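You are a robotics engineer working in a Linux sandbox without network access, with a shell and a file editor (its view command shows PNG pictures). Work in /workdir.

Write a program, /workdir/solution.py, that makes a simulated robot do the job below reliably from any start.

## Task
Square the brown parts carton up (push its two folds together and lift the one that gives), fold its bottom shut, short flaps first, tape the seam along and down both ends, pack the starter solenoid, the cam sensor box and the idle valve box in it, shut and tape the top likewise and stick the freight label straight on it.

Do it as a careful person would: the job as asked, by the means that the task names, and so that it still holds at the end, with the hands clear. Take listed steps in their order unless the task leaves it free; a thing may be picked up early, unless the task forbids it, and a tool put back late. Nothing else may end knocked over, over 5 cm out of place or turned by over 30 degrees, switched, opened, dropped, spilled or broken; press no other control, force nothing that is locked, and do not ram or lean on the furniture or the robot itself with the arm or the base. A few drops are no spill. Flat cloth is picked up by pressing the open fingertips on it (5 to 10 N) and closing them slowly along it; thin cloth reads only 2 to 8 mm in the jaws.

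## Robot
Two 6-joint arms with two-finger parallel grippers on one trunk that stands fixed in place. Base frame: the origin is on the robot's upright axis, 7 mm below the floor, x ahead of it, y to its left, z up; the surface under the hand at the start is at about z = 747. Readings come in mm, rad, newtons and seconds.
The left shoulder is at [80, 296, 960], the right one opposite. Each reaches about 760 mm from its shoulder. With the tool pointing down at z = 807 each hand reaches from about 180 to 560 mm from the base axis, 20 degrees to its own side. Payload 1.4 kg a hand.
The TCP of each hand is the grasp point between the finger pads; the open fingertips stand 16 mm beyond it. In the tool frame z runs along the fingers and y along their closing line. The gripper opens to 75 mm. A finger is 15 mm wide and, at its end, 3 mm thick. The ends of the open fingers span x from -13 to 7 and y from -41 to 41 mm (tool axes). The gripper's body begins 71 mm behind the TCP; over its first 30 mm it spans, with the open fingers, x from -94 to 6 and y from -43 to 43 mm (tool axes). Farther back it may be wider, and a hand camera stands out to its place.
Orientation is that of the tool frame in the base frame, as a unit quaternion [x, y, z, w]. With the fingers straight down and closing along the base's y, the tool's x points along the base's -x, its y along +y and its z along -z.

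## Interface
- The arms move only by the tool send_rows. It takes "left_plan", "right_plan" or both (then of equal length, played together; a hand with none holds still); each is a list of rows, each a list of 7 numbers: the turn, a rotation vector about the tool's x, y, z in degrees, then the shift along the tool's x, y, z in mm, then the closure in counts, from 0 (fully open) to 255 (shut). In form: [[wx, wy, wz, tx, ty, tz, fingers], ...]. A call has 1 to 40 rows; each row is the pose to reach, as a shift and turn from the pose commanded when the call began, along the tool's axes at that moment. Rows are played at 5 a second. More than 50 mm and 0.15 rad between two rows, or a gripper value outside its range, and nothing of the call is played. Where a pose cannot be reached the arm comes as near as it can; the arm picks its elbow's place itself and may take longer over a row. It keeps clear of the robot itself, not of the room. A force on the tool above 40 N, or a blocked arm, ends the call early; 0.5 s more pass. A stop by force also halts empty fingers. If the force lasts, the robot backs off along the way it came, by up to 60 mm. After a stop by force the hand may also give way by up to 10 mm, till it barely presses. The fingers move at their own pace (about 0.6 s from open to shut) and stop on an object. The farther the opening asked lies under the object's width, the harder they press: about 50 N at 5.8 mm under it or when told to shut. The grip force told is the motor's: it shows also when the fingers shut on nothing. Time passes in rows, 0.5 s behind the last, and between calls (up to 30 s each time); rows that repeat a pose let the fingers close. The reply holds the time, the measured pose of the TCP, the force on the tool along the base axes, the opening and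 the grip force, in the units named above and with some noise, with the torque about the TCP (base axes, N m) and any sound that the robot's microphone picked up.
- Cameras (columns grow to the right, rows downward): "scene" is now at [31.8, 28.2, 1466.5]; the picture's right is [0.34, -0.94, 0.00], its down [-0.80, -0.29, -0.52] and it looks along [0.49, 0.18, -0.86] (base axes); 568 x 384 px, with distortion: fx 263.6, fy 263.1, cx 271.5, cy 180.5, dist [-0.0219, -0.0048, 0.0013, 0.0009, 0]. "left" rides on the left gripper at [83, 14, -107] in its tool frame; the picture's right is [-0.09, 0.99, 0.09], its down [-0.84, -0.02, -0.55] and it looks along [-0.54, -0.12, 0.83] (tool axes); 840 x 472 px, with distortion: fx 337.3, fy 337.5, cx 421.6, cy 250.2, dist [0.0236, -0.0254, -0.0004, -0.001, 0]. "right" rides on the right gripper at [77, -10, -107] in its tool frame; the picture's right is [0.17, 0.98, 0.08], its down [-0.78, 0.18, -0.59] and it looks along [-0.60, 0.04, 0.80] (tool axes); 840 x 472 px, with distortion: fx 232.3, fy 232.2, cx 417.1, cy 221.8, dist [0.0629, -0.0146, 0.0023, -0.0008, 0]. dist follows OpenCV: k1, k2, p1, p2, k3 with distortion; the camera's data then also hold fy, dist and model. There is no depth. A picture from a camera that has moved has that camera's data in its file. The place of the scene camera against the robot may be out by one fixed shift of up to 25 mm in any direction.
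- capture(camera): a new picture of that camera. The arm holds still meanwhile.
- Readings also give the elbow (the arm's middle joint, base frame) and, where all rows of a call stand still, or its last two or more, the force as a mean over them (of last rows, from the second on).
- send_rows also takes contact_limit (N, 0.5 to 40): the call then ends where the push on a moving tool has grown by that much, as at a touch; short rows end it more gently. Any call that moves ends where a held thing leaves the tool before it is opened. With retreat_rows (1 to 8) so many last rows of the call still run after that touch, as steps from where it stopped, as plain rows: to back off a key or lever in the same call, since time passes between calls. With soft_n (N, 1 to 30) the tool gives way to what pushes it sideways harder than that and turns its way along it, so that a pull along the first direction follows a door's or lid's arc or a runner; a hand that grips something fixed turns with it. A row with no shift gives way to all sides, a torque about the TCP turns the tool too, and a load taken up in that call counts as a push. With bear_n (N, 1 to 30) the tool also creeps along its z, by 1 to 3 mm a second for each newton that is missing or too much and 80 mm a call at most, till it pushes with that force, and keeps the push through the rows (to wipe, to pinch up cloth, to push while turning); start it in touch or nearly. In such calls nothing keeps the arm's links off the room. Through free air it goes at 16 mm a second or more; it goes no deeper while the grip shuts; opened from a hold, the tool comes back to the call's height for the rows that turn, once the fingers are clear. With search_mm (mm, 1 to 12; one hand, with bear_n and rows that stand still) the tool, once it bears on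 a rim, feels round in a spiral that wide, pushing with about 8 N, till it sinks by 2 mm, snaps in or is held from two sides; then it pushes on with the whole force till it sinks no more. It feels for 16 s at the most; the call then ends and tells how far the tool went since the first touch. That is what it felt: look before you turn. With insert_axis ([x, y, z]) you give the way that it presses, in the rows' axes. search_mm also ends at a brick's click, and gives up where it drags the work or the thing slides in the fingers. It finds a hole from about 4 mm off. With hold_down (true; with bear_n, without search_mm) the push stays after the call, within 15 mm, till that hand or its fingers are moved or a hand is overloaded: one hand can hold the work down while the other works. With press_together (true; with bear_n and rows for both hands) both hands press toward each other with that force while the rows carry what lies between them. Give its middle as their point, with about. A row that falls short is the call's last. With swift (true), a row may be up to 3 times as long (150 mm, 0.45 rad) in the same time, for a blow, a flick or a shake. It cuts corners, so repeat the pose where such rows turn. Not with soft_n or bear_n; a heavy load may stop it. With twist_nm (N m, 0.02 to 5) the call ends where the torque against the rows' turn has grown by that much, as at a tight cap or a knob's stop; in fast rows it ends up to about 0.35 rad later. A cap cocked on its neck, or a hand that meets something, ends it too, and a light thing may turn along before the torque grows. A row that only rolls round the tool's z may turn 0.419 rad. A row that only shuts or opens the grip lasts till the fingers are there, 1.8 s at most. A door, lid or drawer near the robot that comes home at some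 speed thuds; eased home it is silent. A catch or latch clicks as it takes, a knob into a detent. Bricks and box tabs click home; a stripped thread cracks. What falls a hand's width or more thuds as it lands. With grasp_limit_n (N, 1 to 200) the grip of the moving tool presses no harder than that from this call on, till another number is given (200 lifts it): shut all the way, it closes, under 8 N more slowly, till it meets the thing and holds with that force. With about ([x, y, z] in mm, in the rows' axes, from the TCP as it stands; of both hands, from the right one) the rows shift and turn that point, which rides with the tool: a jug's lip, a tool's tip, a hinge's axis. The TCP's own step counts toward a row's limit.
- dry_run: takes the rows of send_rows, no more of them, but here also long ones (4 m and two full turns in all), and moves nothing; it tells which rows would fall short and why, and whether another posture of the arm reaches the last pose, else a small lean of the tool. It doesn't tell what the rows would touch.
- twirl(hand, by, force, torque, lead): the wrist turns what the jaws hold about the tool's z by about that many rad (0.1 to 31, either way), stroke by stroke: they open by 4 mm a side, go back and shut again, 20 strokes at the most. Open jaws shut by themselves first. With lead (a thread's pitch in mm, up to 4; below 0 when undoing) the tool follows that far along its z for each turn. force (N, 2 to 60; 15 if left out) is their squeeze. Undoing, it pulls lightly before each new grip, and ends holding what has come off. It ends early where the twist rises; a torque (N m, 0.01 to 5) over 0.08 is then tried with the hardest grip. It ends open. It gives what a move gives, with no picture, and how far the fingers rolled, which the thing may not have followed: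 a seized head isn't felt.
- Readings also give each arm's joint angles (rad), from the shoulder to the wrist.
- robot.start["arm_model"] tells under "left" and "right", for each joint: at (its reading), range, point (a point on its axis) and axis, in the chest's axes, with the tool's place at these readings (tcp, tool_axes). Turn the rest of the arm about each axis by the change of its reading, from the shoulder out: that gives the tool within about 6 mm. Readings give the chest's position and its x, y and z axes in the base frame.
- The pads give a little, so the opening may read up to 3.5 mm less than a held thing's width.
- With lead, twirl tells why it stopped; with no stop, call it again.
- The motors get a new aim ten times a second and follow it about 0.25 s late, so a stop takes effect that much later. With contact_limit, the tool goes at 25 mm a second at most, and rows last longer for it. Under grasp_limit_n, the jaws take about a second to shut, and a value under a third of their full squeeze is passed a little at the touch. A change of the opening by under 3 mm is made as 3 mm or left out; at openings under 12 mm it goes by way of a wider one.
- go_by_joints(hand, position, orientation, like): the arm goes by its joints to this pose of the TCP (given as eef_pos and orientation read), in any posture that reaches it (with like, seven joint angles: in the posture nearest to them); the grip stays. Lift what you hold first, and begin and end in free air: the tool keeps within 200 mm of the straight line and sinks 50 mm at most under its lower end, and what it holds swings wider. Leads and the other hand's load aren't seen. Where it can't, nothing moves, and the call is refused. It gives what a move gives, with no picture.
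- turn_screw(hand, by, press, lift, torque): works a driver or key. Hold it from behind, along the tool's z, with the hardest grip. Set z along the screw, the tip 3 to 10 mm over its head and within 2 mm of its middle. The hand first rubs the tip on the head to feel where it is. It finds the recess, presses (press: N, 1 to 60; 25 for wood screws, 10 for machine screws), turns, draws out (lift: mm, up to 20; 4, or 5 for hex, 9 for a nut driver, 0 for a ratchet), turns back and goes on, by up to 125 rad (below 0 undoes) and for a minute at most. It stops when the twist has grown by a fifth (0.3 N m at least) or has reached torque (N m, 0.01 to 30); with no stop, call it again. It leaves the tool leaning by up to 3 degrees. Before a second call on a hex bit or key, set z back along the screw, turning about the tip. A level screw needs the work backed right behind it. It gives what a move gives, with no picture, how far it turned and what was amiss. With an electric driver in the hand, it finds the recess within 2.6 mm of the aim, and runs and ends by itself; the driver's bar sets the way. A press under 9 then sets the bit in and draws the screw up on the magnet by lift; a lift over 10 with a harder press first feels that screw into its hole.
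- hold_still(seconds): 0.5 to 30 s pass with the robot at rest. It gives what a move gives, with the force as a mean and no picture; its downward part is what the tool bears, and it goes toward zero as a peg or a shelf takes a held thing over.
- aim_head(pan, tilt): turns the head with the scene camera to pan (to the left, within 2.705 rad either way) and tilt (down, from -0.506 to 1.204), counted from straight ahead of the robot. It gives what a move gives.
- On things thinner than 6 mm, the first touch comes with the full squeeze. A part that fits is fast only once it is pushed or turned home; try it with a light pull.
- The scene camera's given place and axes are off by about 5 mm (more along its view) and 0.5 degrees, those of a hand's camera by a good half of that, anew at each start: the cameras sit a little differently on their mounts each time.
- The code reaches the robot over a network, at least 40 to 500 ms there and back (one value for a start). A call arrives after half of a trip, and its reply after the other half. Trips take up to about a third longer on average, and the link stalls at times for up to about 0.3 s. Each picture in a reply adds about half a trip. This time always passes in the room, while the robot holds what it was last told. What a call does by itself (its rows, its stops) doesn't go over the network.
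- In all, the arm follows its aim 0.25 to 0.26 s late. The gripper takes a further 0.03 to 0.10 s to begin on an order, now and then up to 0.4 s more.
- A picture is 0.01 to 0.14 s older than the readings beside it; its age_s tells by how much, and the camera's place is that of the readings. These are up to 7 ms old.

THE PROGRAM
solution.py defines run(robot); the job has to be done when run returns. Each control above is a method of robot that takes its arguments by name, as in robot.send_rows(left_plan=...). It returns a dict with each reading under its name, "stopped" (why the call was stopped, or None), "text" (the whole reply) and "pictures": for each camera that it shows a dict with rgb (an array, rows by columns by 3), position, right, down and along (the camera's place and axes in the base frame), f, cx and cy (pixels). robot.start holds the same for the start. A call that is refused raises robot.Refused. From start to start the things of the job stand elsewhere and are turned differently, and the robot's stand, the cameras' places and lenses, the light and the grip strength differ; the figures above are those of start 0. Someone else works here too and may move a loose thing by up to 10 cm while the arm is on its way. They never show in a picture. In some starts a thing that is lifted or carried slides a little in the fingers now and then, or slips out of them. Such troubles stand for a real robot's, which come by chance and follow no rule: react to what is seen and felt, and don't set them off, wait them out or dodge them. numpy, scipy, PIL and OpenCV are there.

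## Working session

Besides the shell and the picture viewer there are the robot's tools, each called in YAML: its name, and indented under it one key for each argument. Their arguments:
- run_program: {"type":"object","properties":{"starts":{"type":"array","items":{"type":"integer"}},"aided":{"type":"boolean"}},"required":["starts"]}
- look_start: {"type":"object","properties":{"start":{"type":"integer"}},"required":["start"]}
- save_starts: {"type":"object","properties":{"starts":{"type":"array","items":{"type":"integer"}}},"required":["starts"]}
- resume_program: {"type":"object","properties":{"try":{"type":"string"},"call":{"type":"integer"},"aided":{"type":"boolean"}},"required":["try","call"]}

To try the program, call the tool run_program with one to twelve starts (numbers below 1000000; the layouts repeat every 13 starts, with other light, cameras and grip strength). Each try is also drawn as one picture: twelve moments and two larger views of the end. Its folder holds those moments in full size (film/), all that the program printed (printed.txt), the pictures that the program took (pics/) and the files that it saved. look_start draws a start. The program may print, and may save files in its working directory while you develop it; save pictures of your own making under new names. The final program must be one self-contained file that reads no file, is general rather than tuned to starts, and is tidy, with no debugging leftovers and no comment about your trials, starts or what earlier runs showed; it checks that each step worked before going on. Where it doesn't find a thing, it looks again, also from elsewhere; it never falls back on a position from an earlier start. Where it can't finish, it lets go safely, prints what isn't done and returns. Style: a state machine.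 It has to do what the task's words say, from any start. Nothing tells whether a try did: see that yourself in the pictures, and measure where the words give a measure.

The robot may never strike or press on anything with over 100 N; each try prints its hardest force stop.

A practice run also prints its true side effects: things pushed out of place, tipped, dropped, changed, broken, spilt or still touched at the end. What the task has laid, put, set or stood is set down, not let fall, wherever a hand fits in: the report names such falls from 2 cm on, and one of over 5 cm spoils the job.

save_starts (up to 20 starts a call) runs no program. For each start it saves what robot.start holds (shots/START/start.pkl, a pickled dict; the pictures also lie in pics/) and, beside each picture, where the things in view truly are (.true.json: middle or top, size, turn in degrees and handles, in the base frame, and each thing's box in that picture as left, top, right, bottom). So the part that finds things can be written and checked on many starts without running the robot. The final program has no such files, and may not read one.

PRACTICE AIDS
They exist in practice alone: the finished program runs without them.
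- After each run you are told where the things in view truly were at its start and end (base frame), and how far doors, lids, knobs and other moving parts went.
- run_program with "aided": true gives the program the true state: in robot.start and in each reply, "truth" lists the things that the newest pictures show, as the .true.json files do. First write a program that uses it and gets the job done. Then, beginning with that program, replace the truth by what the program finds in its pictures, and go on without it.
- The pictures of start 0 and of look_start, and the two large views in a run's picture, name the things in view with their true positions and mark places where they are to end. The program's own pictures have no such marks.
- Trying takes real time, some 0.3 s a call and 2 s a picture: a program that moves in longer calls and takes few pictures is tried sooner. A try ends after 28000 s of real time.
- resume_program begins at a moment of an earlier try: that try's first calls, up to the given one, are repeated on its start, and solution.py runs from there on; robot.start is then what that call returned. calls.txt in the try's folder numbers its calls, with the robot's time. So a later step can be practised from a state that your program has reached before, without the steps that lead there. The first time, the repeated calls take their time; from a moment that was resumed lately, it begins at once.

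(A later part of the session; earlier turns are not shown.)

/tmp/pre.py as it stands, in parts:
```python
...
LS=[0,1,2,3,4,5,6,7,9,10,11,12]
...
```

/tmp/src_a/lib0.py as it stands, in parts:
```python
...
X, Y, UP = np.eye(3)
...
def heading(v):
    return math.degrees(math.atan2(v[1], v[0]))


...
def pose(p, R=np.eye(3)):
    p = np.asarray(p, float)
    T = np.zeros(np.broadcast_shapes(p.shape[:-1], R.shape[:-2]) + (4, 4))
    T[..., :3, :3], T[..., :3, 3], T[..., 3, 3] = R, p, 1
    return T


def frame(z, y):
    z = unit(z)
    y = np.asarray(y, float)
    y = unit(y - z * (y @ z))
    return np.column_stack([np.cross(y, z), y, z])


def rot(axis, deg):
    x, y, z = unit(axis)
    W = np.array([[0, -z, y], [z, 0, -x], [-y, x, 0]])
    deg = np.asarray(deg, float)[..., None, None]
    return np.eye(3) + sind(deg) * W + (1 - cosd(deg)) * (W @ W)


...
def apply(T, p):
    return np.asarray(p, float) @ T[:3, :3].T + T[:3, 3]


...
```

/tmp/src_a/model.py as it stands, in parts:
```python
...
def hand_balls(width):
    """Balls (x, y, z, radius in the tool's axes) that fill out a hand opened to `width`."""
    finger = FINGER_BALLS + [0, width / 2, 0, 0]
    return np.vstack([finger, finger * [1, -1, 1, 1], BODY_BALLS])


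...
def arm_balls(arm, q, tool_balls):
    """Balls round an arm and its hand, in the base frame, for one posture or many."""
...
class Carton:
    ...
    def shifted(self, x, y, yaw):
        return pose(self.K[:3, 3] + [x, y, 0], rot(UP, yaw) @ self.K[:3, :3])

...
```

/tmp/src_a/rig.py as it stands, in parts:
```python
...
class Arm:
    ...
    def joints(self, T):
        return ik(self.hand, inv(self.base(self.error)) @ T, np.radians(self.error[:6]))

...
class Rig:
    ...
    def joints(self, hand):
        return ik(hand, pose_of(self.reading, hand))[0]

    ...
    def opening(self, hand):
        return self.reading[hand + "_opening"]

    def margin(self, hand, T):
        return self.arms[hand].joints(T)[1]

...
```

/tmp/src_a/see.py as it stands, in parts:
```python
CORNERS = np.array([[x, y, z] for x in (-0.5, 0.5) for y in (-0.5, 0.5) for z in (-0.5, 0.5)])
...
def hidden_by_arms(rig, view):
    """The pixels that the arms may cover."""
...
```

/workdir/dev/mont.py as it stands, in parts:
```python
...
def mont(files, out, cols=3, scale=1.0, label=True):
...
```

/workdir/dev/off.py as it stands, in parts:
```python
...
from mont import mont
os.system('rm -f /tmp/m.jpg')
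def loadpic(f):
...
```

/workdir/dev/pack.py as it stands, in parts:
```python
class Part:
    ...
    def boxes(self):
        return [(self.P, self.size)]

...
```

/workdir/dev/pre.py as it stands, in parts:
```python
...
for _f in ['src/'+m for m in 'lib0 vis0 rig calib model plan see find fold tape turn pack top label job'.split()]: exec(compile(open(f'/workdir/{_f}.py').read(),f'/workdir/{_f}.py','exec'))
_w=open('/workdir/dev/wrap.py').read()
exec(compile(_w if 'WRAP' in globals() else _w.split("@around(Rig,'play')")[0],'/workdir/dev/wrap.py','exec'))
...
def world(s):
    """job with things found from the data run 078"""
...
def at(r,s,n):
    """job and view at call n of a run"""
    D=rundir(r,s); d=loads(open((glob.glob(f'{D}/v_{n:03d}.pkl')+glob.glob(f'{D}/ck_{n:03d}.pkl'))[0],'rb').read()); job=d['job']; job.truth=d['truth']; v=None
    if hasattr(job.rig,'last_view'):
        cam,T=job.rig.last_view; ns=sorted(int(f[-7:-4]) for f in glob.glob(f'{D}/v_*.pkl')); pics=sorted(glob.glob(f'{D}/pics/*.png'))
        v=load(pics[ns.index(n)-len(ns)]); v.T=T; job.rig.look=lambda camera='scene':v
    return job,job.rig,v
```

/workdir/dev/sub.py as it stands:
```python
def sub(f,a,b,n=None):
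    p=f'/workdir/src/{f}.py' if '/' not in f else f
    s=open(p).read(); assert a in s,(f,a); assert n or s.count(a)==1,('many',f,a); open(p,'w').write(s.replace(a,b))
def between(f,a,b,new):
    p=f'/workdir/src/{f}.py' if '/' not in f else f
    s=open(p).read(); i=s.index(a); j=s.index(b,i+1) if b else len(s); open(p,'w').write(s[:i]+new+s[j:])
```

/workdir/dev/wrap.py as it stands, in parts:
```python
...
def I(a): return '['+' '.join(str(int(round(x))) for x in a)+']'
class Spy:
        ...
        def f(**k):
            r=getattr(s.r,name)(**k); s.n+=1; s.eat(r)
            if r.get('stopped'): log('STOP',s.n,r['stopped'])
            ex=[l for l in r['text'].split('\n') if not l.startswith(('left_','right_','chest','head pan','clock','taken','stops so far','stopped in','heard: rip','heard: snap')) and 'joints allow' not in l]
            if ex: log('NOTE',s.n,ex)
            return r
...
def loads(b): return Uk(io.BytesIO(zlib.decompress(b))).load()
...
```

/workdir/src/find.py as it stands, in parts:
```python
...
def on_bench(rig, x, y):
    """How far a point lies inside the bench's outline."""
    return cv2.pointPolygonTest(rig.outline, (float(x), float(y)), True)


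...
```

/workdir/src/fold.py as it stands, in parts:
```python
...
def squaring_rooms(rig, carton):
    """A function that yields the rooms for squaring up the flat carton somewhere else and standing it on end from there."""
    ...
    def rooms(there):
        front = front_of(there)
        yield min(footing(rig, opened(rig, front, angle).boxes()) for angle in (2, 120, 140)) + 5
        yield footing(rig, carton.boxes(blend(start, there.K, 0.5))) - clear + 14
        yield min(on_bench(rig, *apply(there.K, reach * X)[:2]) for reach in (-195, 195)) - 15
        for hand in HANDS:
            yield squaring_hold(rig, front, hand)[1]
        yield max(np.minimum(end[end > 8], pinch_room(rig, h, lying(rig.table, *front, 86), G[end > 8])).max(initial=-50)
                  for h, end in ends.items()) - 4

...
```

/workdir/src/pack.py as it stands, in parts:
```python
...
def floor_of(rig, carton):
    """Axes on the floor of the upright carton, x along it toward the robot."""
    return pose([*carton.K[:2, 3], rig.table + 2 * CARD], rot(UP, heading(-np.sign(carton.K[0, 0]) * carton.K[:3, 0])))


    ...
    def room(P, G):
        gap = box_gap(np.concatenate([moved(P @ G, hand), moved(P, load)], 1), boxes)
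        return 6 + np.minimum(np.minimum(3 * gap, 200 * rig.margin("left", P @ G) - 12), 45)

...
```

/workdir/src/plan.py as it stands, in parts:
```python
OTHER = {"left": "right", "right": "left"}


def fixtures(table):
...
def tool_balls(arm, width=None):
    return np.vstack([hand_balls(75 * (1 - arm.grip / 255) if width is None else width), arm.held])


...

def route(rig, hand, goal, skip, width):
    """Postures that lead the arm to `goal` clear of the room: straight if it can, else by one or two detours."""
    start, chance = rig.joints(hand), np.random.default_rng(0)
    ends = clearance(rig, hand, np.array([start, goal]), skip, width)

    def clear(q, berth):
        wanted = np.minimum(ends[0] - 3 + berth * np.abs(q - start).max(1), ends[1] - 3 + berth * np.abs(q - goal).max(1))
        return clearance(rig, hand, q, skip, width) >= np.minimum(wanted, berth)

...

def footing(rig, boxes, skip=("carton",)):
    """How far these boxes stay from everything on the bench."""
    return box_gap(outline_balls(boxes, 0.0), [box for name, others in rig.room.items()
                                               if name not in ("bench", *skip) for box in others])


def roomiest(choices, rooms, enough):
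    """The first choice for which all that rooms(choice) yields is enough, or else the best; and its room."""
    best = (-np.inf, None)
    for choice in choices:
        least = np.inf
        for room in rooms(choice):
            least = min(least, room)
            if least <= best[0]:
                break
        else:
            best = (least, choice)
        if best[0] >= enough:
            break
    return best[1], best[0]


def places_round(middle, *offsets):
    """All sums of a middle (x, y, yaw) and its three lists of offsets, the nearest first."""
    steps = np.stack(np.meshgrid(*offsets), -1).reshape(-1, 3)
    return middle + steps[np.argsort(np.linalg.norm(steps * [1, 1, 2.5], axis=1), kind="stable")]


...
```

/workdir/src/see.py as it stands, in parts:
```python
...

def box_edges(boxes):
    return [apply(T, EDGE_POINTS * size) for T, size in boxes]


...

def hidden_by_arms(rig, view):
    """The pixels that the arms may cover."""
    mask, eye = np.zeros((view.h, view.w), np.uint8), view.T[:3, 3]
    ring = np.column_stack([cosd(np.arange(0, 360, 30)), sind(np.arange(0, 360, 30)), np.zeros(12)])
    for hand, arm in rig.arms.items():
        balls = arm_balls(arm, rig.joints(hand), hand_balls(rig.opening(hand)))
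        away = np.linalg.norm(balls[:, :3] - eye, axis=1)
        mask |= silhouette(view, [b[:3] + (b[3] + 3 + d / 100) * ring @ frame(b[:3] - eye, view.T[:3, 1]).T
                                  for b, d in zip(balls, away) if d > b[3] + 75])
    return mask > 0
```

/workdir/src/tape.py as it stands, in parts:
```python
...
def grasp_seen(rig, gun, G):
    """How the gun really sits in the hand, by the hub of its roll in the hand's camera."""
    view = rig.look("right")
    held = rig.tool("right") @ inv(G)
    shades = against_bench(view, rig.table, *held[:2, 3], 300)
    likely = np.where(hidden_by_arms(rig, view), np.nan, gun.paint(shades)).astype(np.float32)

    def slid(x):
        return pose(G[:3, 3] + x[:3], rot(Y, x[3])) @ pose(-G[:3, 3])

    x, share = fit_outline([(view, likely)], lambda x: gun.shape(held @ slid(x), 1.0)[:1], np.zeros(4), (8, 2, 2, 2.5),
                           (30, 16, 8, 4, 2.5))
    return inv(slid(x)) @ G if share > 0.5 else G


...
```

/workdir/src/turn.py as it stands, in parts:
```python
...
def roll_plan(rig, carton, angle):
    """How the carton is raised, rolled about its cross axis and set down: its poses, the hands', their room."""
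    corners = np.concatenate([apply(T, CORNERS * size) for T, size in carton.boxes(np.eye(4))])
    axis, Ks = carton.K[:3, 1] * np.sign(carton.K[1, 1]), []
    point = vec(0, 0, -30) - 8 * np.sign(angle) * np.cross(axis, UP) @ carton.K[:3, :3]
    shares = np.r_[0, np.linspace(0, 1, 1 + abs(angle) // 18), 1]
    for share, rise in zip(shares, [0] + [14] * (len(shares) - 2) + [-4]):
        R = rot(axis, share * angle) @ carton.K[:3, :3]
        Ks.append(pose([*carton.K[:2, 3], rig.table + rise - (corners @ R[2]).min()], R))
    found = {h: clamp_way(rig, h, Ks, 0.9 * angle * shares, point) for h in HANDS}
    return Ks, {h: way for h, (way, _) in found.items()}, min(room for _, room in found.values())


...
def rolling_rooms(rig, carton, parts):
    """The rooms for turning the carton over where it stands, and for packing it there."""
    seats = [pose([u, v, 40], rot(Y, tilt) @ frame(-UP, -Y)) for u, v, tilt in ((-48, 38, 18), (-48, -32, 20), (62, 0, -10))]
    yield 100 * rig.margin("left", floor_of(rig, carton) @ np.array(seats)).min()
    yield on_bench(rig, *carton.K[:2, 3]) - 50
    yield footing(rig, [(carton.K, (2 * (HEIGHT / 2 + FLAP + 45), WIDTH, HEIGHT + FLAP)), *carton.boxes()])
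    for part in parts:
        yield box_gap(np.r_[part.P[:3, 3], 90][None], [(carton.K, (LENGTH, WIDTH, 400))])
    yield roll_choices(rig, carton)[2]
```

```bash
cd /workdir; ls runs/079_start0 | grep -v pkl; ls runs/079_start0/pics | tr '\n' ' '; ls runs/079_start0/film; sed -n '/^122 tuck/,/^131 bend/p' runs/079_start0/moves.txt;  sed -n '/^116 tuck/,/^125 bend/p;/^135 tuck/,/^144 carry/p;/^155 bend/,/^175 push/p' runs/079_start6/moves.txt; cat dev/mont.py
```

```text
calls.txt
film
film.png
log.txt
moves.txt
pics
printed.txt
solution.py
000_left.json 000_left.png 000_right.json 000_right.png 000_scene.json 000_scene.png 004_scene.json 004_scene.png 006_left.json 006_left.png 009_left.json 009_left.png 011_left.json 011_left.png 014_left.json 014_left.png 016_left.json 016_left.png 019_left.json 019_left.png 021_left.json 021_left.png 024_left.json 024_left.png 026_left.json 026_left.png 029_left.json 029_left.png 033_right.json 033_right.png 036_right.json 036_right.png 038_right.json 038_right.png 041_right.json 041_right.png 043_right.json 043_right.png 046_right.json 046_right.png 048_right.json 048_right.png 051_right.json 051_right.png 053_right.json 053_right.png 056_right.json 056_right.png 058_scene.json 058_scene.png 061_scene.json 061_scene.png 066_scene.json 066_scene.png 068_scene.json 068_scene.png 073_scene.json 073_scene.png 075_scene.json 075_scene.png 080_scene.json 080_scene.png 082_scene.json 082_scene.png 087_scene.json 087_scene.png 089_scene.json 089_scene.png 094_scene.json 094_scene.png 095_scene.json 095_scene.png 098_scene.json 098_scene.png 103_scene.json 103_scene.png 105_scene.json 105_scene.png 109_scene.json 109_scene.png 112_scene.json 112_scene.png 123_scene.json 123_scene.png 125_scene.json 125_scene.png 135_scene.json 135_scene.png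 137_scene.json 137_scene.png 146_scene.json 146_scene.png 148_scene.json 148_scene.png 156_scene.json 156_scene.png 158_scene.json 158_scene.png 167_scene.json 167_scene.png 169_scene.json 169_scene.png 176_scene.json 176_scene.png 178_scene.json 178_scene.png 187_scene.json 187_scene.png 189_scene.json 189_scene.png 198_scene.json 198_scene.png 200_scene.json 200_scene.png 209_scene.json 209_scene.png 211_scene.json 211_scene.png 219_scene.json 219_scene.png 220_scene.json 220_scene.png 00_0s.png
01_54s.png
02_108s.png
03_138s.png
04_178s.png
05_221s.png
06_308s.png
07_336s.png
08_378s.png
09_408s.png
10_451s.png
11_480s.png
122 tuck 0
  123 travel<reach_for_carton l[424 23 1037] d[0 0 1] r[0 0 0] F[-3 3 -2] o75.1
  125 tuck<fold_bottom_short l[426 -12 908] d[-4 0 -4] r[0 1 0] F[1 -2 4] o75.1
  126 tuck<fold_bottom_short l[430 -32 907] d[-4 7 -2] r[1 1 0] F[-1 1 2] o55.1
  127 tuck<fold_bottom_short l[432 -30 907] d[-1 0 0] r[0 0 0] F[1 -2 3] o36.4
  128 tuck<fold_bottom_short l[431 -26 905] d[0 -3 7] r[-1 0 0] F[-2 2 2] o22.4
  129 tuck<fold_bottom_short l[432 -23 1011] d[0 0 3] r[0 0 0] F[-1 1 0] o49.6
  130 travel<park l[324 437 1004] d[0 1 -1] r[0 0 0] F[1 0 1] o49.6
131  seen 0 [478 -113 102] d [1 10 -2] 87 [88 0 0 0] [88 89] |  |[565 -109 878] y99 t90
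131 bend 1 2
116 tuck 0
  117 travel<reach_for_carton l[399 36 1035] d[-1 0 2] r[0 0 0] F[-2 2 -2] o75.0
  119 tuck<fold_bottom_short l[397 4 900] d[-5 3 -8] r[1 2 0] F[1 -2 3] o75.0
  120 tuck<fold_bottom_short l[401 -18 901] d[-4 8 -5] r[1 2 0] F[-1 1 1] o55.2
  121 tuck<fold_bottom_short l[402 -15 901] d[-2 2 -3] r[1 1 0] F[1 -2 2] o38.3
  122 tuck<fold_bottom_short l[402 -12 900] d[-1 -1 4] r[-1 0 0] F[0 0 3] o22.9
  123 tuck<fold_bottom_short l[403 -10 1006] d[-1 0 1] r[0 0 0] F[0 2 0] o49.7
  124 travel<park l[327 427 1004] d[1 1 -1] r[0 0 0] F[1 0 1] o49.7
125  seen 0 [448 -100 97] d [-1 12 -3] 87 [88 0 0 0] [92 93] | W=88  |[542 -97 876] y95 t90
125 bend 1 2
135 tuck 2
  136 travel<reach_for_carton r[438 -252 1034] d[0 0 0] r[0 0 0] F[-2 0 -1] o75.0
  138 tuck<fold_bottom_short r[426 -211 908] d[-6 5 -1] r[1 2 1] F[0 2 4] o75.0
  139 tuck<fold_bottom_short r[422 -191 903] d[-6 -2 -3] r[0 2 0] F[-2 -1 1] o55.0
  140 tuck<fold_bottom_short r[424 -195 903] d[-5 3 -1] r[0 2 0] F[0 1 3] o37.8
  141 tuck<fold_bottom_short r[427 -202 900] d[-4 2 4] r[0 1 0] F[0 1 6] o24.4
  142 tuck<fold_bottom_short r[431 -204 1008] d[1 0 1] r[0 0 0] F[-2 0 0] o50.6
  143 travel<park r[161 -579 1002] d[1 -1 0] r[0 0 0] F[0 0 0] o50.6
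144  seen 0 [435 -107 106] d [-8 -12 4] 87 [88 0 88 0] [97 97] | W=88  |[527 -90 876] y105 t90
== 144 fold_bottom_long 0 328 s cpu 27
144  place settle [498 -105 143] 17
144 carry [498 -105 143]
155 bend 1 1
  156 travel<reach_for_carton l[331 -85 1004] d[-2 1 -1] r[0 0 0] F[-1 0 1] o39.6
  158 pinch<bend l[367 -113 998] d[-1 0 0] r[0 0 0] F[-2 2 0] o39.6
  159 pinch<bend l[366 -113 998] d[-1 0 1] r[0 0 0] F[0 0 0] o2.6
  160 bend<fold_long l[408 -66 952] d[-2 -1 -1] r[0 1 0] F[-1 1 5] o2.6
  161 bend<fold_long l[396 -84 984] d[0 0 2] r[-1 0 0] F[0 0 1] o2.6
  162 unpinch<bend l[395 -83 982] d[0 1 0] r[0 0 0] F[1 1 1] o19.6
  163 unpinch<bend l[364 -54 986] d[2 -1 -2] r[0 0 0] F[1 0 0] o19.6
  164 travel<park l[327 425 1006] d[1 -1 1] r[0 0 0] F[-1 0 -1] o19.6
165  seen 0 [501 -110 145] d [3 -2 1] 88 [88 35 88 0] [85 68] |  |[560 -45 876] y144 t90
165 bend 1 3
  166 travel<reach_for_carton l[437 35 1008] d[-1 -1 2] r[0 0 0] F[0 0 1] o39.6
  168 pinch<bend l[472 11 997] d[-1 1 -1] r[0 0 0] F[-1 -1 0] o39.6
  169 pinch<bend l[473 11 997] d[-1 0 0] r[0 0 0] F[0 0 -1] o2.6
  170 bend<fold_long l[435 -40 950] d[0 0 -2] r[1 0 0] F[0 1 6] o2.6
  171 bend<fold_long l[448 -22 983] d[0 0 1] r[0 -1 0] F[1 1 0] o2.6
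  172 unpinch<bend l[448 -21 982] d[0 0 0] r[0 0 0] F[0 0 0] o19.6
  173 unpinch<bend l[411 1 987] d[1 0 -2] r[0 0 0] F[1 -1 0] o19.6
  174 travel<park l[325 425 1005] d[-1 0 0] r[0 0 0] F[-1 0 -1] o19.6
175  seen 0 [502 -113 145] d [1 -2 0] 88 [88 33 88 36] [81 69] |  |[559 -46 876] y144 t90
175 push_down 1 1
import sys, cv2, numpy as np
def mont(files, out, cols=3, scale=1.0, label=True):
    ims=[]
    for f in files:
        im=cv2.imread(f) if isinstance(f,str) else f
        if scale!=1: im=cv2.resize(im,None,fx=scale,fy=scale,interpolation=cv2.INTER_AREA if scale<1 else cv2.INTER_CUBIC)
        if label and isinstance(f,str):
            cv2.putText(im,f[-34:],(3,14),0,0.45,(0,255,255),1)
        ims.append(im)
    h=max(i.shape[0] for i in ims); w=max(i.shape[1] for i in ims)
    rows=(len(ims)+cols-1)//cols
    M=np.zeros((rows*h,cols*w,3),np.uint8)
    for k,i in enumerate(ims):
        M[(k//cols)*h:(k//cols)*h+i.shape[0],(k%cols)*w:(k%cols)*w+i.shape[1]]=i
    cv2.imwrite(out,M)
if __name__=='__main__':
    mont(sys.argv[4:],sys.argv[1],int(sys.argv[2]),float(sys.argv[3]))
```

```bash
cd /workdir; cat > dev/crop.py <<'E'
import sys,cv2,glob
sys.path.insert(0,'/workdir/dev')
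from mont import mont
# crop.py run start x0 y0 x1 y1 scale cols n...
r,s,x0,y0,x1,y1=map(int,sys.argv[1:7]); sc=float(sys.argv[7]); cols=int(sys.argv[8])
D=sorted(glob.glob(f'/workdir/runs/{r:03d}_start{s}'))[0]
ns=sorted(int(f[-7:-4]) for f in glob.glob(f'{D}/v_*.pkl')); pics=sorted(glob.glob(f'{D}/pics/*.png'))
ims=[]
for n in map(int,sys.argv[9:]):
    im=cv2.imread(pics[ns.index(n)-len(ns)])[y0:y1,x0:x1]; im=cv2.resize(im,None,fx=sc,fy=sc,interpolation=cv2.INTER_CUBIC); cv2.putText(im,str(n),(3,14),0,0.5,(0,255,255),1); ims.append(im)
mont(ims,'/tmp/m.jpg',cols)
E
python3 dev/crop.py 79 0 190 90 420 290 2.2 3 122 131 141 150 161 171
```

```text
(no output)
```

View /tmp/m.jpg

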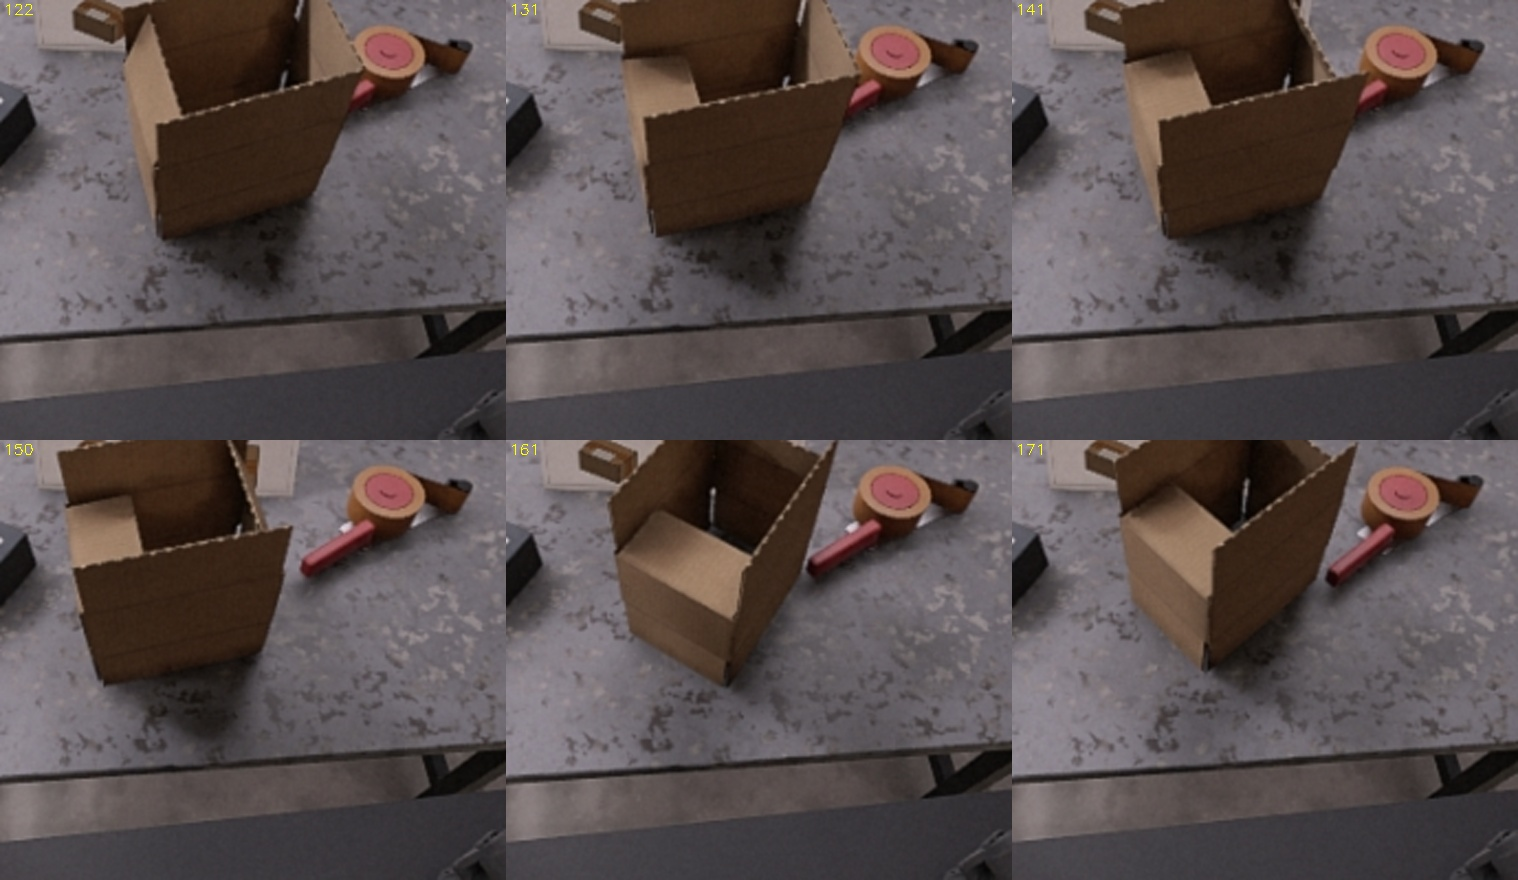

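```bash
cd /workdir; cat src/top.py; cat > /tmp/a.py <<'E'
exec(open('/workdir/dev/pre.py').read())
park=lambda *a:None
for s in LS+[8]:
    if s==8: job,rig,v=at(79,8,46); job=loads(open('/workdir/runs/079_start8/ck_046.pkl','rb').read())['job']
    else: job=world(s)
    rig,c=job.rig,job.carton
    rooms=squaring_rooms(rig,c)
    shifts = places_round(np.zeros(3), range(-100, 101, 20), range(-100, 101, 20), range(-40, 41, 8))
    t=time.time();goal,best=roomiest([c.shifted(*x) for x in shifts],lambda K:rooms(c.at(K)),16)
    P3=lambda P:I([*P[:2,3],heading(P[:3,0])])
    print(s,P3(c.K),I(rooms(c)),'->',P3(goal),I(rooms(c.at(goal))),'gun',P3(job.gun.P),round(time.time()-t))
E
python3 /tmp/a.py
```

```text
RIDGE = vec(-53, 0, -27)


def tow(rig, carton, goal, weight=10.0):
    """Slides the open carton by an unfolded long flap, as far toward the goal as one grip allows."""
    G, room = flap_pinches(carton, TOP, [side for side in LONG_SIDES if carton.top[side] < 15])
    best = (0,)
    for share in (1, 0.7, 0.45, 0.25):
        Ks = np.array([blend(carton.K, goal, s) for s in np.linspace(0, share, 5)])
        ways = np.concatenate([(Ks[0] @ G @ BACK)[:, None], Ks[None] @ G[:, None], (Ks[-1] @ G @ BACK)[:, None]], 1)
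        for hand in HANDS:
            spare = np.minimum(np.minimum(leeway(rig, hand, ways, ("carton", "arm"), 40), 3 * room), 25)
            spare *= share * (1 - np.abs(G[:, 0, 3]) / 250)
            best = max(best, (spare.max(), hand, G[np.argmax(spare)], Ks), key=lambda b: b[0])
    if not best[0]:
        raise Failed("no long flap of the carton is within reach")
    _, hand, G, Ks = best
    pinch(rig, hand, carton.K @ G)
    force, moment = sliding(carton.K, Ks[-1], weight)
    keys = [pushing(K @ G, force, K[:3, 3]) for K in Ks]
    rig.move(speed=80, rest=2, **{hand: [(T, load + np.r_[0, 0, 0, moment]) for T, load in keys]})
    rig.move(speed=80, **{hand: rig.tool(hand)})
    carton.become(rig, carton.at(Ks[-1]))
    unpinch(rig, hand, 40)


def latch_plan(rig, carton, side, holder):
    """How one hand lays its fingers' ridge on both short top flaps while the other folds a long flap over them."""
    H, folder = hinge(carton.K, side, TOP), OTHER[holder]
    holds = np.array([H @ tip_at(vec(-82 - across, 0, -12), rot(UP, way + yaw) @ rot(X, lean) @ rot(Y, 47) @ frame(-UP, Y), RIDGE)
                      for way in (90, -90) for yaw in range(-24, 25, 12) for lean in range(-30, 31, 10) for across in (10, 22, 34)])
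    holds = np.stack([pose(lift * UP) @ holds for lift in (90, 45, 0)], 1)
    flaps = carton_boxes(carton.K, (None,) * 4, [None if s in SHORT_SIDES else 35 * (s == side) for s in range(4)])
    held = np.minimum(leeway(rig, holder, holds, ("carton", "arm"), 0), 3 * box_gap(moved(holds, hand_balls(0)), flaps).min(1) + 6)
    ways, own = crease_ways(Carton(carton.K, 90, carton.bottom, (100, 0, 100, 0)), TOP, side, (0, 18, 35, 50, 64))
    folded = np.minimum(leeway(rig, folder, ways, ("carton", "arm"), 14), 3 * own)
    a, b = np.argsort(-held)[:15], np.argsort(-folded)[:40]
    holding = arm_balls(rig.arms[holder], rig.arms[holder].joints(holds[a])[0], hand_balls(0)).reshape(len(a), 1, -1, 4)
    folding = arm_balls(rig.arms[folder], rig.arms[folder].joints(ways[b, 3])[0], hand_balls(3))
    room = np.minimum(np.minimum(held[a, None], folded[b]), ball_gap(holding, folding[None]) - 15)
    i, j = np.unravel_index(room.argmax(), room.shape)
    return room.max(), side, holder, holds[a[i]], ways[b[j]]


def best_latch(rig, carton):
    return max((latch_plan(rig, carton, side, holder) for side in LONG_SIDES if carton.top[side] < 15 for holder in HANDS),
               key=lambda plan: plan[0])


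def latching_rooms(rig, carton):
    yield footing(rig, carton.boxes())
    yield on_bench(rig, *carton.K[:2, 3]) - 60
    for side in SHORT_SIDES:
        if carton.top[side] < 15:
            yield bend_plan(rig, carton, TOP, side)[0]
    yield best_latch(rig, carton)[0]


def latch(rig, carton):
    """Catches both short top flaps under a long one."""
    room, side, holder, holds, way = best_latch(rig, carton)
    if room <= 0:
        raise Failed("the hands have no room to hold the top flaps")
    folder = OTHER[holder]
    pinch(rig, folder, way[0])
    travel(rig, holder, holds[0], SHUT, rest=0)
    rig.move(speed=70, rest=2, **{holder: [holds[1], pushing(holds[2], -4 * UP, apply(holds[2], RIDGE))]})
    keys = [pushing(T, -press * UP, carton.K[:3, 3]) for T, press in zip(way[1:], (0, 1, 2, 3, 3))]
    rig.move(speed=80, rest=2, **{folder: keys[:3]})
    carton.top[::2] = 86
    rig.move(speed=90, **{holder: list(holds[::-1])})
    park(rig, holder)
    rig.move(speed=80, rest=2, **{folder: keys[3:]})
    rig.move(speed=120, **{folder: [way[4], way[3]]})
    carton.become(rig, carton.folded(TOP, side, rest_angle(64)))
    unpinch(rig, folder, 20)
0 [444 -82 -106] [5 24 123 -1 20 23] -> [404 -82 -106] [12 17 83 11 20 16] gun [539 -381 -37] 6
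1 [477 -247 -120] [-3 14 93 8 22 22] -> [377 -227 -112] [18 13 17 22 21 28] gun [409 -540 17] 8
2 [331 -185 -109] [1 14 13 22 -3 -4] -> [391 -205 -101] [19 39 77 22 22 12] gun [225 -476 2] 7
3 [481 -92 -84] [-25 14 220 -5 14 9] -> [381 -172 -116] [14 27 36 16 13 34] gun [461 -462 57] 7
4 [476 -209 -74] [16 40 83 12 22 -17] -> [396 -249 -106] [19 45 25 17 22 25] gun [524 -542 -33] 10
5 [489 -194 -94] [21 64 166 -1 22 -6] -> [469 -234 -118] [17 49 69 22 17 30] gun [475 -524 -38] 3
6 [461 -181 -112] [28 31 73 -1 22 33] -> [381 -201 -104] [15 16 21 15 22 13] gun [590 -512 -40] 8
7 [474 -213 -112] [-8 14 135 -2 22 9] -> [374 -253 -120] [17 14 9 12 10 34] gun [451 -516 42] 6
9 [386 -221 -95] [0 14 159 -6 22 -4] -> [446 -241 -119] [17 7 142 7 22 28] gun [381 -551 1] 7
10 [368 -70 -108] [22 29 47 22 5 1] -> [408 -90 -108] [21 25 83 22 20 18] gun [518 -398 -40] 1
11 [406 -206 -91] [27 28 68 22 22 -4] -> [406 -206 -107] [29 29 33 20 22 21] gun [500 -536 41] 1
12 [415 -171 -92] [-3 23 137 -5 22 9] -> [435 -211 -116] [10 31 76 12 13 34] gun [446 -499 -35] 8
8 [385 -203 -96] [1 14 71 6 0 -5] -> [385 -203 -112] [25 37 20 7 10 31] gun [482 -464 -20] 8
```

```bash
cd /workdir; python3 dev/crop.py 79 0 100 60 480 290 1.4 3 46 52 77 83 89 101; cp /tmp/m.jpg /tmp/m1.jpg; sed -n '/^89 square/,/^== 101/p' runs/079_start0/moves.txt
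```

```text
89 square_up
  90 travel<square_up l[514 19 836] d[0 0 2] r[0 -1 0] F[4 -1 0] o0.0
  91 travel<reach_for_carton r[314 -360 825] d[0 0 1] r[0 0 0] F[0 -1 1] o0.0
  93 square_up<square l[512 19 766] d[-2 0 2] r[1 1 0] F[1 0 3] o0.0 r[316 -361 764] d[2 -1 10] r[-1 -1 0] F[-15 6 31] o0.0
  95 square_up<square l[516 25 766] d[7 14 2] r[2 -1 1] F[-3 10 5] o0.0 r[428 -163 916] d[3 4 13] r[0 -2 1] F[1 0 9] o0.0
  96 square_up<square l[522 36 783] d[1 3 -5] r[1 0 0] F[-2 1 -1] o0.0
  97 travel<park l[326 437 1004] d[1 1 -1] r[0 0 0] F[1 0 1] o0.0
  98 square_up<square r[465 -100 859] d[6 8 3] r[2 -2 0] F[-1 -2 2] o0.0
  99 square_up<square r[365 -272 897] d[0 1 1] r[0 0 0] F[0 0 0] o0.0
  100 travel<park r[167 -581 1007] d[-1 -1 1] r[0 0 0] F[0 0 0] o0.0
101  locate gun [604 -365 -53] 1.0 0.88 T[614 -375 776 -54 0]
101  seen 0 [466 -78 -121] d [17 30 -1] 87 [0 0 0 0] [14 16 21 96] |  |[473 -80 748] y-121 t0
== 101 stand 0 251 s cpu 27
```

View /tmp/m1.jpg

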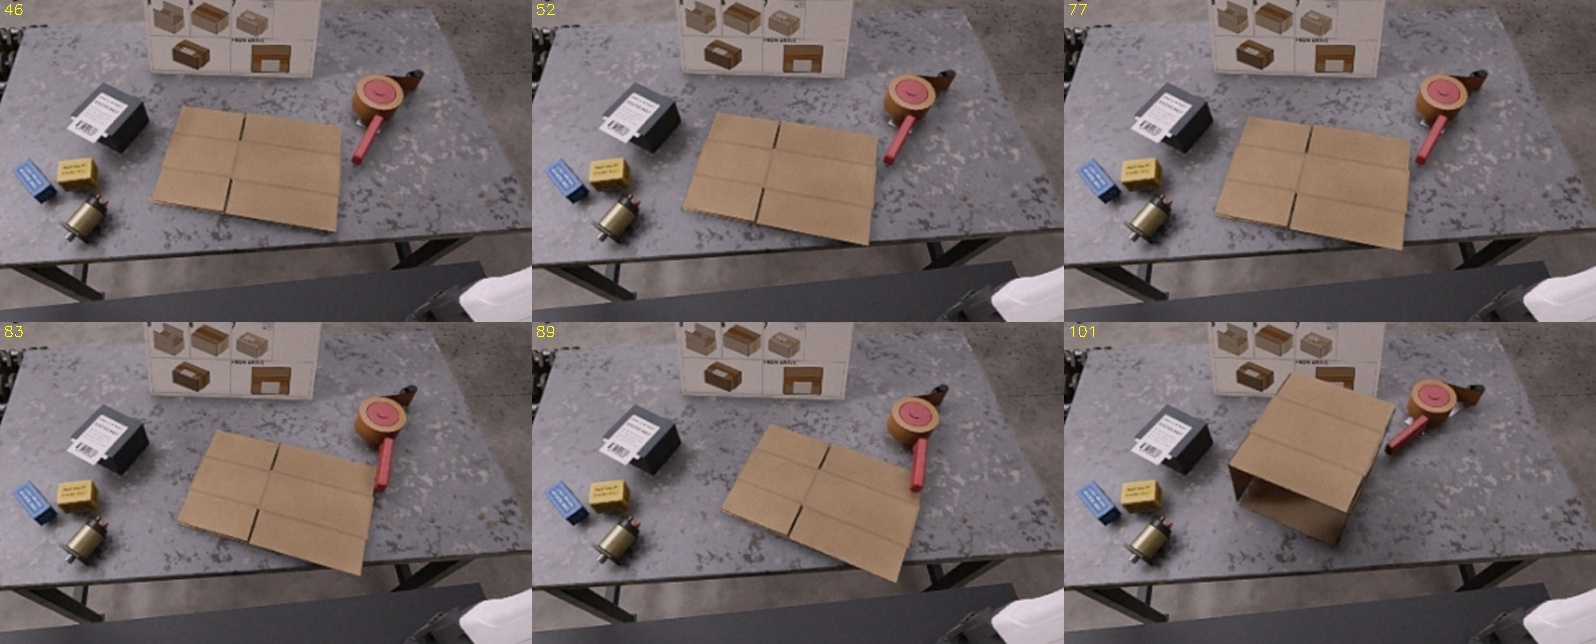

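```bash
cd /workdir; cat > /tmp/e.py <<'E'
exec(open('/workdir/dev/sub.py').read())
between('plan','def footing(','def roomiest(','''def footing(rig, boxes, skip=("carton",)):
    """How far these boxes, as one body, stay beside or above everything on the bench."""
    own = (corners(boxes) @ ASIDE).max(0)
    return min(((corners([box]) @ ASIDE).min(0) - own).max()
               for name, others in rig.room.items() if name not in ("bench", *skip) for box in others)


''')
sub('plan','''OTHER = {"left": "right", "right": "left"}
''','''OTHER = {"left": "right", "right": "left"}
ASIDE = (rot(UP, np.arange(0, 360, 2))[:, None] @ rot(Y, (0, 15, 30, 50)) @ X).reshape(-1, 3).T
''')
sub('plan','def route(','''def swept(rig, hand, ways, width):
    """The balls of an arm along each of these ways."""
    return arm_balls(rig.arms[hand], rig.arms[hand].joints(ways)[0], hand_balls(width))


def route(''')
sub('see','def box_edges(','''def corners(boxes):
    return np.concatenate([apply(T, CORNERS * size) for T, size in boxes])


def box_edges(''')
sub('turn','''    corners = np.concatenate([apply(T, CORNERS * size) for T, size in carton.boxes(np.eye(4))])
''','''    points = corners(carton.boxes(np.eye(4)))
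''')
sub('turn','(corners @ R[2])','(points @ R[2])')
sub('turn','''    seats = [pose([u, v, 40], rot(Y, tilt) @ frame(-UP, -Y)) for u, v, tilt in ((-48, 38, 18), (-48, -32, 20), (62, 0, -10))]
    yield 100 * rig.margin("left", floor_of(rig, carton) @ np.array(seats)).min()
''','''    yield 100 * rig.margin("left", floor_of(rig, carton) @ pose([-36, -32, 40], rot(Y, 25) @ frame(-UP, -Y)))
''')
sub('see','''def hidden_by_arms(rig, view):
    """The pixels that the arms may cover."""''','''def hidden_by_arms(rig, view, loads=True):
    """The pixels that the arms, and their loads, may cover."""''')
sub('see','''        balls = arm_balls(arm, rig.joints(hand), hand_balls(rig.opening(hand)))
''','''        width = rig.opening(hand)
        balls = arm_balls(arm, rig.joints(hand), tool_balls(arm, width) if loads else hand_balls(width))
''')
sub('tape','hidden_by_arms(rig, view), np.nan, gun','hidden_by_arms(rig, view, False), np.nan, gun')
sub('fold','''        yield min(on_bench(rig, *apply(there.K, reach * X)[:2]) for reach in (-195, 195)) - 15
''','''        yield min(on_bench(rig, *apply(there.K, reach * X)[:2]) - least for reach, least in ((-195, 20), (0, 55), (195, -30)))
''')
sub('top','''    holding = arm_balls(rig.arms[holder], rig.arms[holder].joints(holds[a])[0], hand_balls(0)).reshape(len(a), 1, -1, 4)
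    folding = arm_balls(rig.arms[folder], rig.arms[folder].joints(ways[b, 3])[0], hand_balls(3))
''','''    holding, folding = swept(rig, holder, holds[a], 0).reshape(len(a), 1, -1, 4), swept(rig, folder, ways[b, 3], 3)
''')
E
python3 /tmp/e.py; python3 /tmp/a.py; grep -n "swept" src/*.py; cat src/pack.py src/label.py
```

```text
0 [444 -82 -106] [-12 22 137 -1 20 23] -> [424 -62 -74] [15 33 97 3 22 12] gun [539 -381 -37] 5
1 [477 -247 -120] [-16 14 138 8 22 22] -> [377 -227 -112] [17 25 51 22 21 28] gun [409 -540 17] 3
2 [331 -185 -109] [1 14 -13 22 -3 -4] -> [391 -205 -101] [8 38 50 22 22 12] gun [225 -476 2] 4
3 [481 -92 -84] [-38 14 198 -5 14 9] -> [381 -172 -116] [13 24 81 16 13 34] gun [461 -462 57] 5
4 [476 -209 -74] [-3 40 78 12 22 -17] -> [396 -249 -106] [16 45 29 17 22 25] gun [524 -542 -33] 7
5 [489 -194 -94] [12 63 132 -1 22 -6] -> [469 -234 -118] [16 47 114 22 17 30] gun [475 -524 -38] 2
6 [461 -181 -112] [7 29 92 -1 22 33] -> [381 -221 -120] [28 13 16 22 17 42] gun [590 -512 -40] 5
7 [474 -213 -112] [-16 14 173 -2 22 9] -> [374 -233 -120] [14 12 55 6 10 37] gun [451 -516 42] 4
9 [386 -221 -95] [-31 14 147 -6 22 -4] -> [466 -261 -111] [7 20 203 7 21 8] gun [381 -551 1] 5
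10 [368 -70 -108] [14 27 92 22 5 1] -> [408 -90 -108] [18 23 128 22 20 18] gun [518 -398 -40] 1
11 [406 -206 -91] [25 28 37 22 22 -4] -> [406 -226 -107] [23 21 39 22 22 20] gun [500 -536 41] 1
12 [415 -171 -92] [-14 22 129 -5 22 9] -> [395 -211 -124] [9 27 60 9 9 36] gun [446 -499 -35] 5
8 [385 -203 -96] [1 14 77 6 0 -5] -> [365 -203 -112] [18 40 46 11 9 21] gun [482 -464 -20] 5
src/plan.py:46:def swept(rig, hand, ways, width):
src/tape.py:119:    left, swept = rig.arms["left"], taping_arm(rig, S, G, SECOND_HALF)[0]
src/tape.py:126:    for q, right in ((down, swept.reshape(-1, 4)), (above, swept[[0, -1]].reshape(-1, 4))):
src/tape.py:135:    swept, margin = taping_arm(rig, S, G, FIRST_HALF + SECOND_HALF)
src/tape.py:137:    yield box_gap(swept, [box for name, boxes in rig.room.items() if name not in ("carton", "gun") for box in boxes]).min()
src/tape.py:141:    yield ball_gap(holding[[0, 0, 1, 1, 2]], swept[:5]).min() - 15
src/top.py:38:    holding, folding = swept(rig, holder, holds[a], 0).reshape(len(a), 1, -1, 4), swept(rig, folder, ways[b, 3], 3)
def pick_room(rig, part, P, G):
    """The room that each grasp leaves at the part's place P, and which way round the part is best taken for it."""
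    rooms = [leeway(rig, "left", np.stack([T @ G, pose(85 * UP) @ T @ G], 1), (part.name, "arm", "bench"), 75)
             for T in (P, P @ turn(UP, 180))]
    over_bench = box_gap(moved(P @ G, hand_balls(75)), rig.room["bench"])
    return np.minimum(np.max(rooms, 0), 4 * over_bench + 4), P @ turn(UP, 180 * np.argmax(rooms, 0))


def floor_of(rig, carton):
    """Axes on the floor of the upright carton, x along it toward the robot."""
    return pose([*carton.K[:2, 3], rig.table + 2 * CARD], rot(UP, heading(-np.sign(carton.K[0, 0]) * carton.K[:3, 0])))


def way_in(rig, carton, part, packed, takes):
    """A grasp that `takes` allows, the tool's poses from the part's seat up out of the carton, and their least room.

    The first two parts lie side by side at the far end, the last one before them. A beam search finds the way."""
    floor, half, chance = floor_of(rig, carton), part.size / 2, np.random.default_rng(0)
    boxes = carton_boxes(carton.K, (None,) * 4, carton.top) + [box for other in packed for box in other.boxes(other.P)]
    hand, load = hand_balls(part.size[1] + 8), part.balls() - [0, 0, 0, 3]

    def room(P, G):
        gap = box_gap(np.concatenate([moved(P @ G, hand), moved(P, load)], 1), boxes)
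        return 6 + np.minimum(np.minimum(3 * gap, 200 * rig.margin("left", P @ G) - 12), 45)

    low, high = (((-60, 34, 0, -26, 0), (-42, 48, 12, 0, 18)),
                 ((-60, -44, 0, -26, -18), (-42, -24, 26, 4, 4)),
                 ((94 - half[0], -20, -6, 6, -4), (110 - half[0], 20, 14, 32, 16)))[len(packed)]
    u, v, along, tilt, lean = chance.uniform(low, high, (3000, 5)).T
    G = part.grasp(along, -tilt)
    P = floor @ pose(np.column_stack([u, v, half[2] * cosd(lean) + half[1] * np.abs(sind(lean))]),
                     rot(UP, chance.uniform(-5, 5, len(u))) @ rot(X, lean))
    least = room(P, G)
    keep = np.argsort(-least)[:200]
    ways, G, least = P[keep, None], G[keep], np.minimum(least[keep], takes(G[keep]))
    cost = np.exp(-least / 6)
    for _ in range(14):
        keep = np.repeat(np.argsort(cost)[:25], 40)
        last, step = ways[keep, -1], chance.uniform(-1, 1, (len(keep), 5))
        P = pose(last[:, :3, 3] + step[:, :3] * [7, 5, 0] + 13.5 * UP,
                 rot(X, 4 * step[:, 2]) @ rot(Y, 5 * step[:, 3]) @ rot(UP, 2 * step[:, 4]) @ last[:, :3, :3])
        now, ahead = room(P, G[keep]), room(pose(25 * UP) @ P, G[keep])
        ways, G, least = np.concatenate([ways[keep], P[:, None]], 1), G[keep], np.minimum(least[keep], now)
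        cost = cost[keep] + np.exp(-now / 6) + 0.1 * np.exp(-ahead / 12) + 0.003 * (step ** 2).sum(1)
    best = np.argmin(cost)
    return G[best], ways[best] @ G[best], least[best]



def check_held(rig, part):
    if abs(rig.opening("left") + 2 - part.size[1]) > 8:
        raise Failed(f"the {part.name} is not in the hand as it should be")


def fetch(rig, part, G, held):
    """Takes a last look at a part, grips it with the tool at G and lifts it; it then sits in the hand as `held`."""
    P = pick_room(rig, part, part.P, G[None])[1][0]
    travel(rig, "left", pose(85 * UP) @ P @ G, OPEN, rest=3)
    way_round = inv(part.P) @ P
    part.confirm(rig, "left")
    if apart(part.P @ way_round, P) > 130:
        raise Failed(f"the {part.name} lies otherwise than it seemed to")
    P = part.P @ way_round
    rig.move(speed=80, rest=2, left=[pose(45 * UP) @ P @ G, P @ G])
    rig.grip(rows=7, options={"grasp_limit_n": part.squeeze}, left=SHUT)
    check_held(rig, part)
    part.hold(rig, "left", way_round @ held)
    rig.move(speed=100, left=pose(50 * UP) @ P @ G)
    check_held(rig, part)


def let_go(rig, hand, gap):
    """Lets what the hand holds bear on what is under it, and opens by that much."""
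    rig.arms[hand].take()
    rig.move(speed=60, rest=2, **{hand: pushing(rig.aim(hand), -0.5 * UP)})
    rig.grip(rows=3, options={"grasp_limit_n": 200}, **{hand: closure(rig.opening(hand) + gap)})


def restage(rig, part, wanted):
    """Sets a part down anew, where the grasp `wanted` can take it."""
    tilt, lean = np.reshape(np.meshgrid(range(-50, 51, 10), range(-16, 17, 8)), (2, -1))
    G, held = part.grasp(0, tilt, lean), part.grasp(0, tilt)
    taken = np.minimum(pick_room(rig, part, part.P, G)[0], 28 - np.abs(lean) - 0.1 * np.abs(tilt))

    def at(x, y, yaw):
        return pose([x, y, part.P[2, 3]], rot(UP, yaw))

    def rooms(place):
        yield footing(rig, part.boxes(at(*place)), (part.name,)) - 20
        yield on_bench(rig, *place[:2]) - 40
        yield pick_room(rig, part, at(*place), wanted[None])[0][0] - 8
        yield np.minimum(taken, pick_room(rig, part, at(*place), held)[0]).max()

    places = places_round(vec(400, 210, heading(part.P[:3, 0])), range(-120, 121, 30), range(-120, 181, 30), range(-90, 90, 30))
    place, room = roomiest(places, rooms, min(18, taken.max()))
    if room <= 0:
        raise Failed(f"the {part.name} is out of reach")
    laid, P = pick_room(rig, part, at(*place), held)
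    k = np.argmax(np.minimum(taken, laid))
    way_round = inv(part.P) @ pick_room(rig, part, part.P, G)[1][k]
    fetch(rig, part, G[k], held[k])
    travel(rig, "left", pose(40 * UP) @ P[k] @ held[k], rest=0)
    rig.move(speed=70, left=P[k] @ held[k])
    part.lay(rig, P[k] @ way_round)
    let_go(rig, "left", 30)
    rig.move(left=pose(60 * UP) @ P[k] @ held[k])


def put_in(rig, carton, part, G, way):
    """Takes a part down the way to its seat in the carton."""
    try:
        fetch(rig, part, G, G)
        travel(rig, "left", way[-1])
        rig.move(speed=70, rest=2, left=list(way[-2::-1]))
        if (rig.tool("left") - way[0])[2, 3] > 24:
            rig.move(speed=90, left=list(way[2:]))
            raise Failed(f"the {part.name} does not go down into the carton")
    except Failed:
        over_carton = (np.abs((inv(carton.K) @ rig.tool("left"))[:2, 3]) < [LENGTH / 2, WIDTH / 2]).all()
        if rig.opening("left") > 15 or not over_carton:
            raise
    P = rig.tool("left") @ inv(G)
    part.P = pose([*P[:2, 3], rig.table + 2 * CARD + part.size[2] / 2], rot(UP, heading(P[:3, 0])))
    del rig.things[part.name]
    let_go(rig, "left", 11)
    rig.move(speed=90, left=[*way[1:][way[1:, 2, 3] > rig.aim("left")[2, 3]], way[-1]])
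LABEL_PITCHES, LABEL_ASIDE = (10, 20, 30, 40, 50), 31


def label_end(L, pitch):
    """The axes of the free third of a label at L when that is bent up."""
    return L @ pose(-LABEL[0] / 6 * X) @ turn(Y, pitch)


def label_rooms(rig, hand, L, G, widths):
    """For each pinch G of the label at L, the pitch that leaves most room, and that room."""
    arm, near, rooms = rig.arms[hand], rig.room["feeder"] + rig.room["carton"], []
    for pitch, width in zip(LABEL_PITCHES, widths):
        E = label_end(L, pitch)
        ways = np.stack([E @ pose(-35 * X) @ G, E @ G, pose(90 * UP) @ E @ G], 1)
        close = np.minimum(4 * box_gap(moved(E @ G, hand_balls(width)), near),
                           1.5 * box_gap(arm_balls(arm, arm.joints(E @ G)[0], BODY_BALLS), near))
        spare = np.minimum(leeway(rig, hand, ways, ("arm", "feeder", "carton"), width), close)
        rooms.append(np.minimum(spare, 20) - 0.12 * abs(pitch - 22))
    return np.array(LABEL_PITCHES)[np.argmax(rooms, 0)], np.max(rooms, 0)


def label_plan(rig, carton, L):
    """The room, the hand, its pinch, the label's place on the carton and the pitches to take and to lay it with."""
    G = np.array([tip_at(vec(-22, -22 * sind(yaw), 0), rot(UP, yaw) @ frame(X, face * UP), TIP)
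                  for yaw in range(-90, 91, 10) for face in (1, -1)])
    plans = []
    for hand in HANDS:
        take, first = label_rooms(rig, hand, L, G, np.minimum(24 + 76 * sind(LABEL_PITCHES), 75))
        for place in (seam(carton) @ pose(side * LABEL_ASIDE * Y) @ turn(UP, way) for side in (1, -1) for way in (0, 180)):
            lay, second = label_rooms(rig, hand, place, G, [4] * len(LABEL_PITCHES))
            k = np.argmax(np.minimum(first, second) + 0.1 * (first + second))
            plans.append((min(first[k], second[k]), hand, G[k], place, take[k], lay[k]))
    return max(plans, key=lambda plan: plan[0])


def lay_label(rig, carton, feeder):
    """Peels the label off its feeder by its free end and lays it on the carton, along the seam. Gives its place."""
    room, hand, G, place, take, lay = label_plan(rig, carton, feeder.P)
    if room <= -3:
        raise Failed("the label is out of reach")
    arm, ahead = rig.arms[hand], place[:3, 0]
    travel(rig, hand, label_end(feeder.P, take) @ pose(-35 * X) @ G, closure(24 + 76 * sind(take)))
    feeder.confirm(rig, "scene")
    T = label_end(feeder.P, take) @ G
    rig.move(speed=50, rest=2, **{hand: T})
    rig.grip(**{hand: SHUT})
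    rig.move(speed=60, **{hand: pose(90 * UP) @ T})
    T = label_end(place, lay) @ G
    arm.take(moved(inv(G), outline_balls([(turn(Y, 18) @ pose(38 * X), (76, 76, 4))])))
    travel(rig, hand, pose(90 * UP) @ T)
    arm.take()
    if feeder.presence(*feeder.map_in(rig, rig.look())) > 0.6 * feeder.plainness:
        raise Failed("the label has stayed on the feeder")
    rig.move(speed=45, rest=2, **{hand: [pose(60 * UP + 24 * ahead) @ T, pose(30 * UP + 8 * ahead) @ T, T]})
    rig.grip(**{hand: closure(14)})
    rig.move(speed=40, **{hand: [pose(-30 * ahead) @ T, pose(40 * UP - 45 * ahead) @ T]})
    return place


def rub_label(rig, place):
    """Presses the label on all over with the shut fingertips."""
    points, R = apply(place, [[x, y, 0] for x in (38, 0, -38) for y in (-22, 0, 22)]), attitudes(-UP, 60, 12, 20)
    ways = pose(points)[None] @ tip_at(np.zeros(3), R, TIP)[:, None]
    room = 4 * (moved(ways[:, 0], behind_tips()) @ vec(0, 0, 1, -1) - place[2, 3]).min(1) + 12
    hand, way = handiest(rig, ways, 0.0, np.minimum(room, 22), "the label cannot be reached", -10 * R[:, 2, 2])
    up = pose(20 * UP)
    travel(rig, hand, up @ way[0], SHUT, rest=0)
    rig.move(speed=90, **{hand: [key for T in way for key in (up @ T, T, *[pushing(T, -10 * UP)] * 3, T, up @ T)]})
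```

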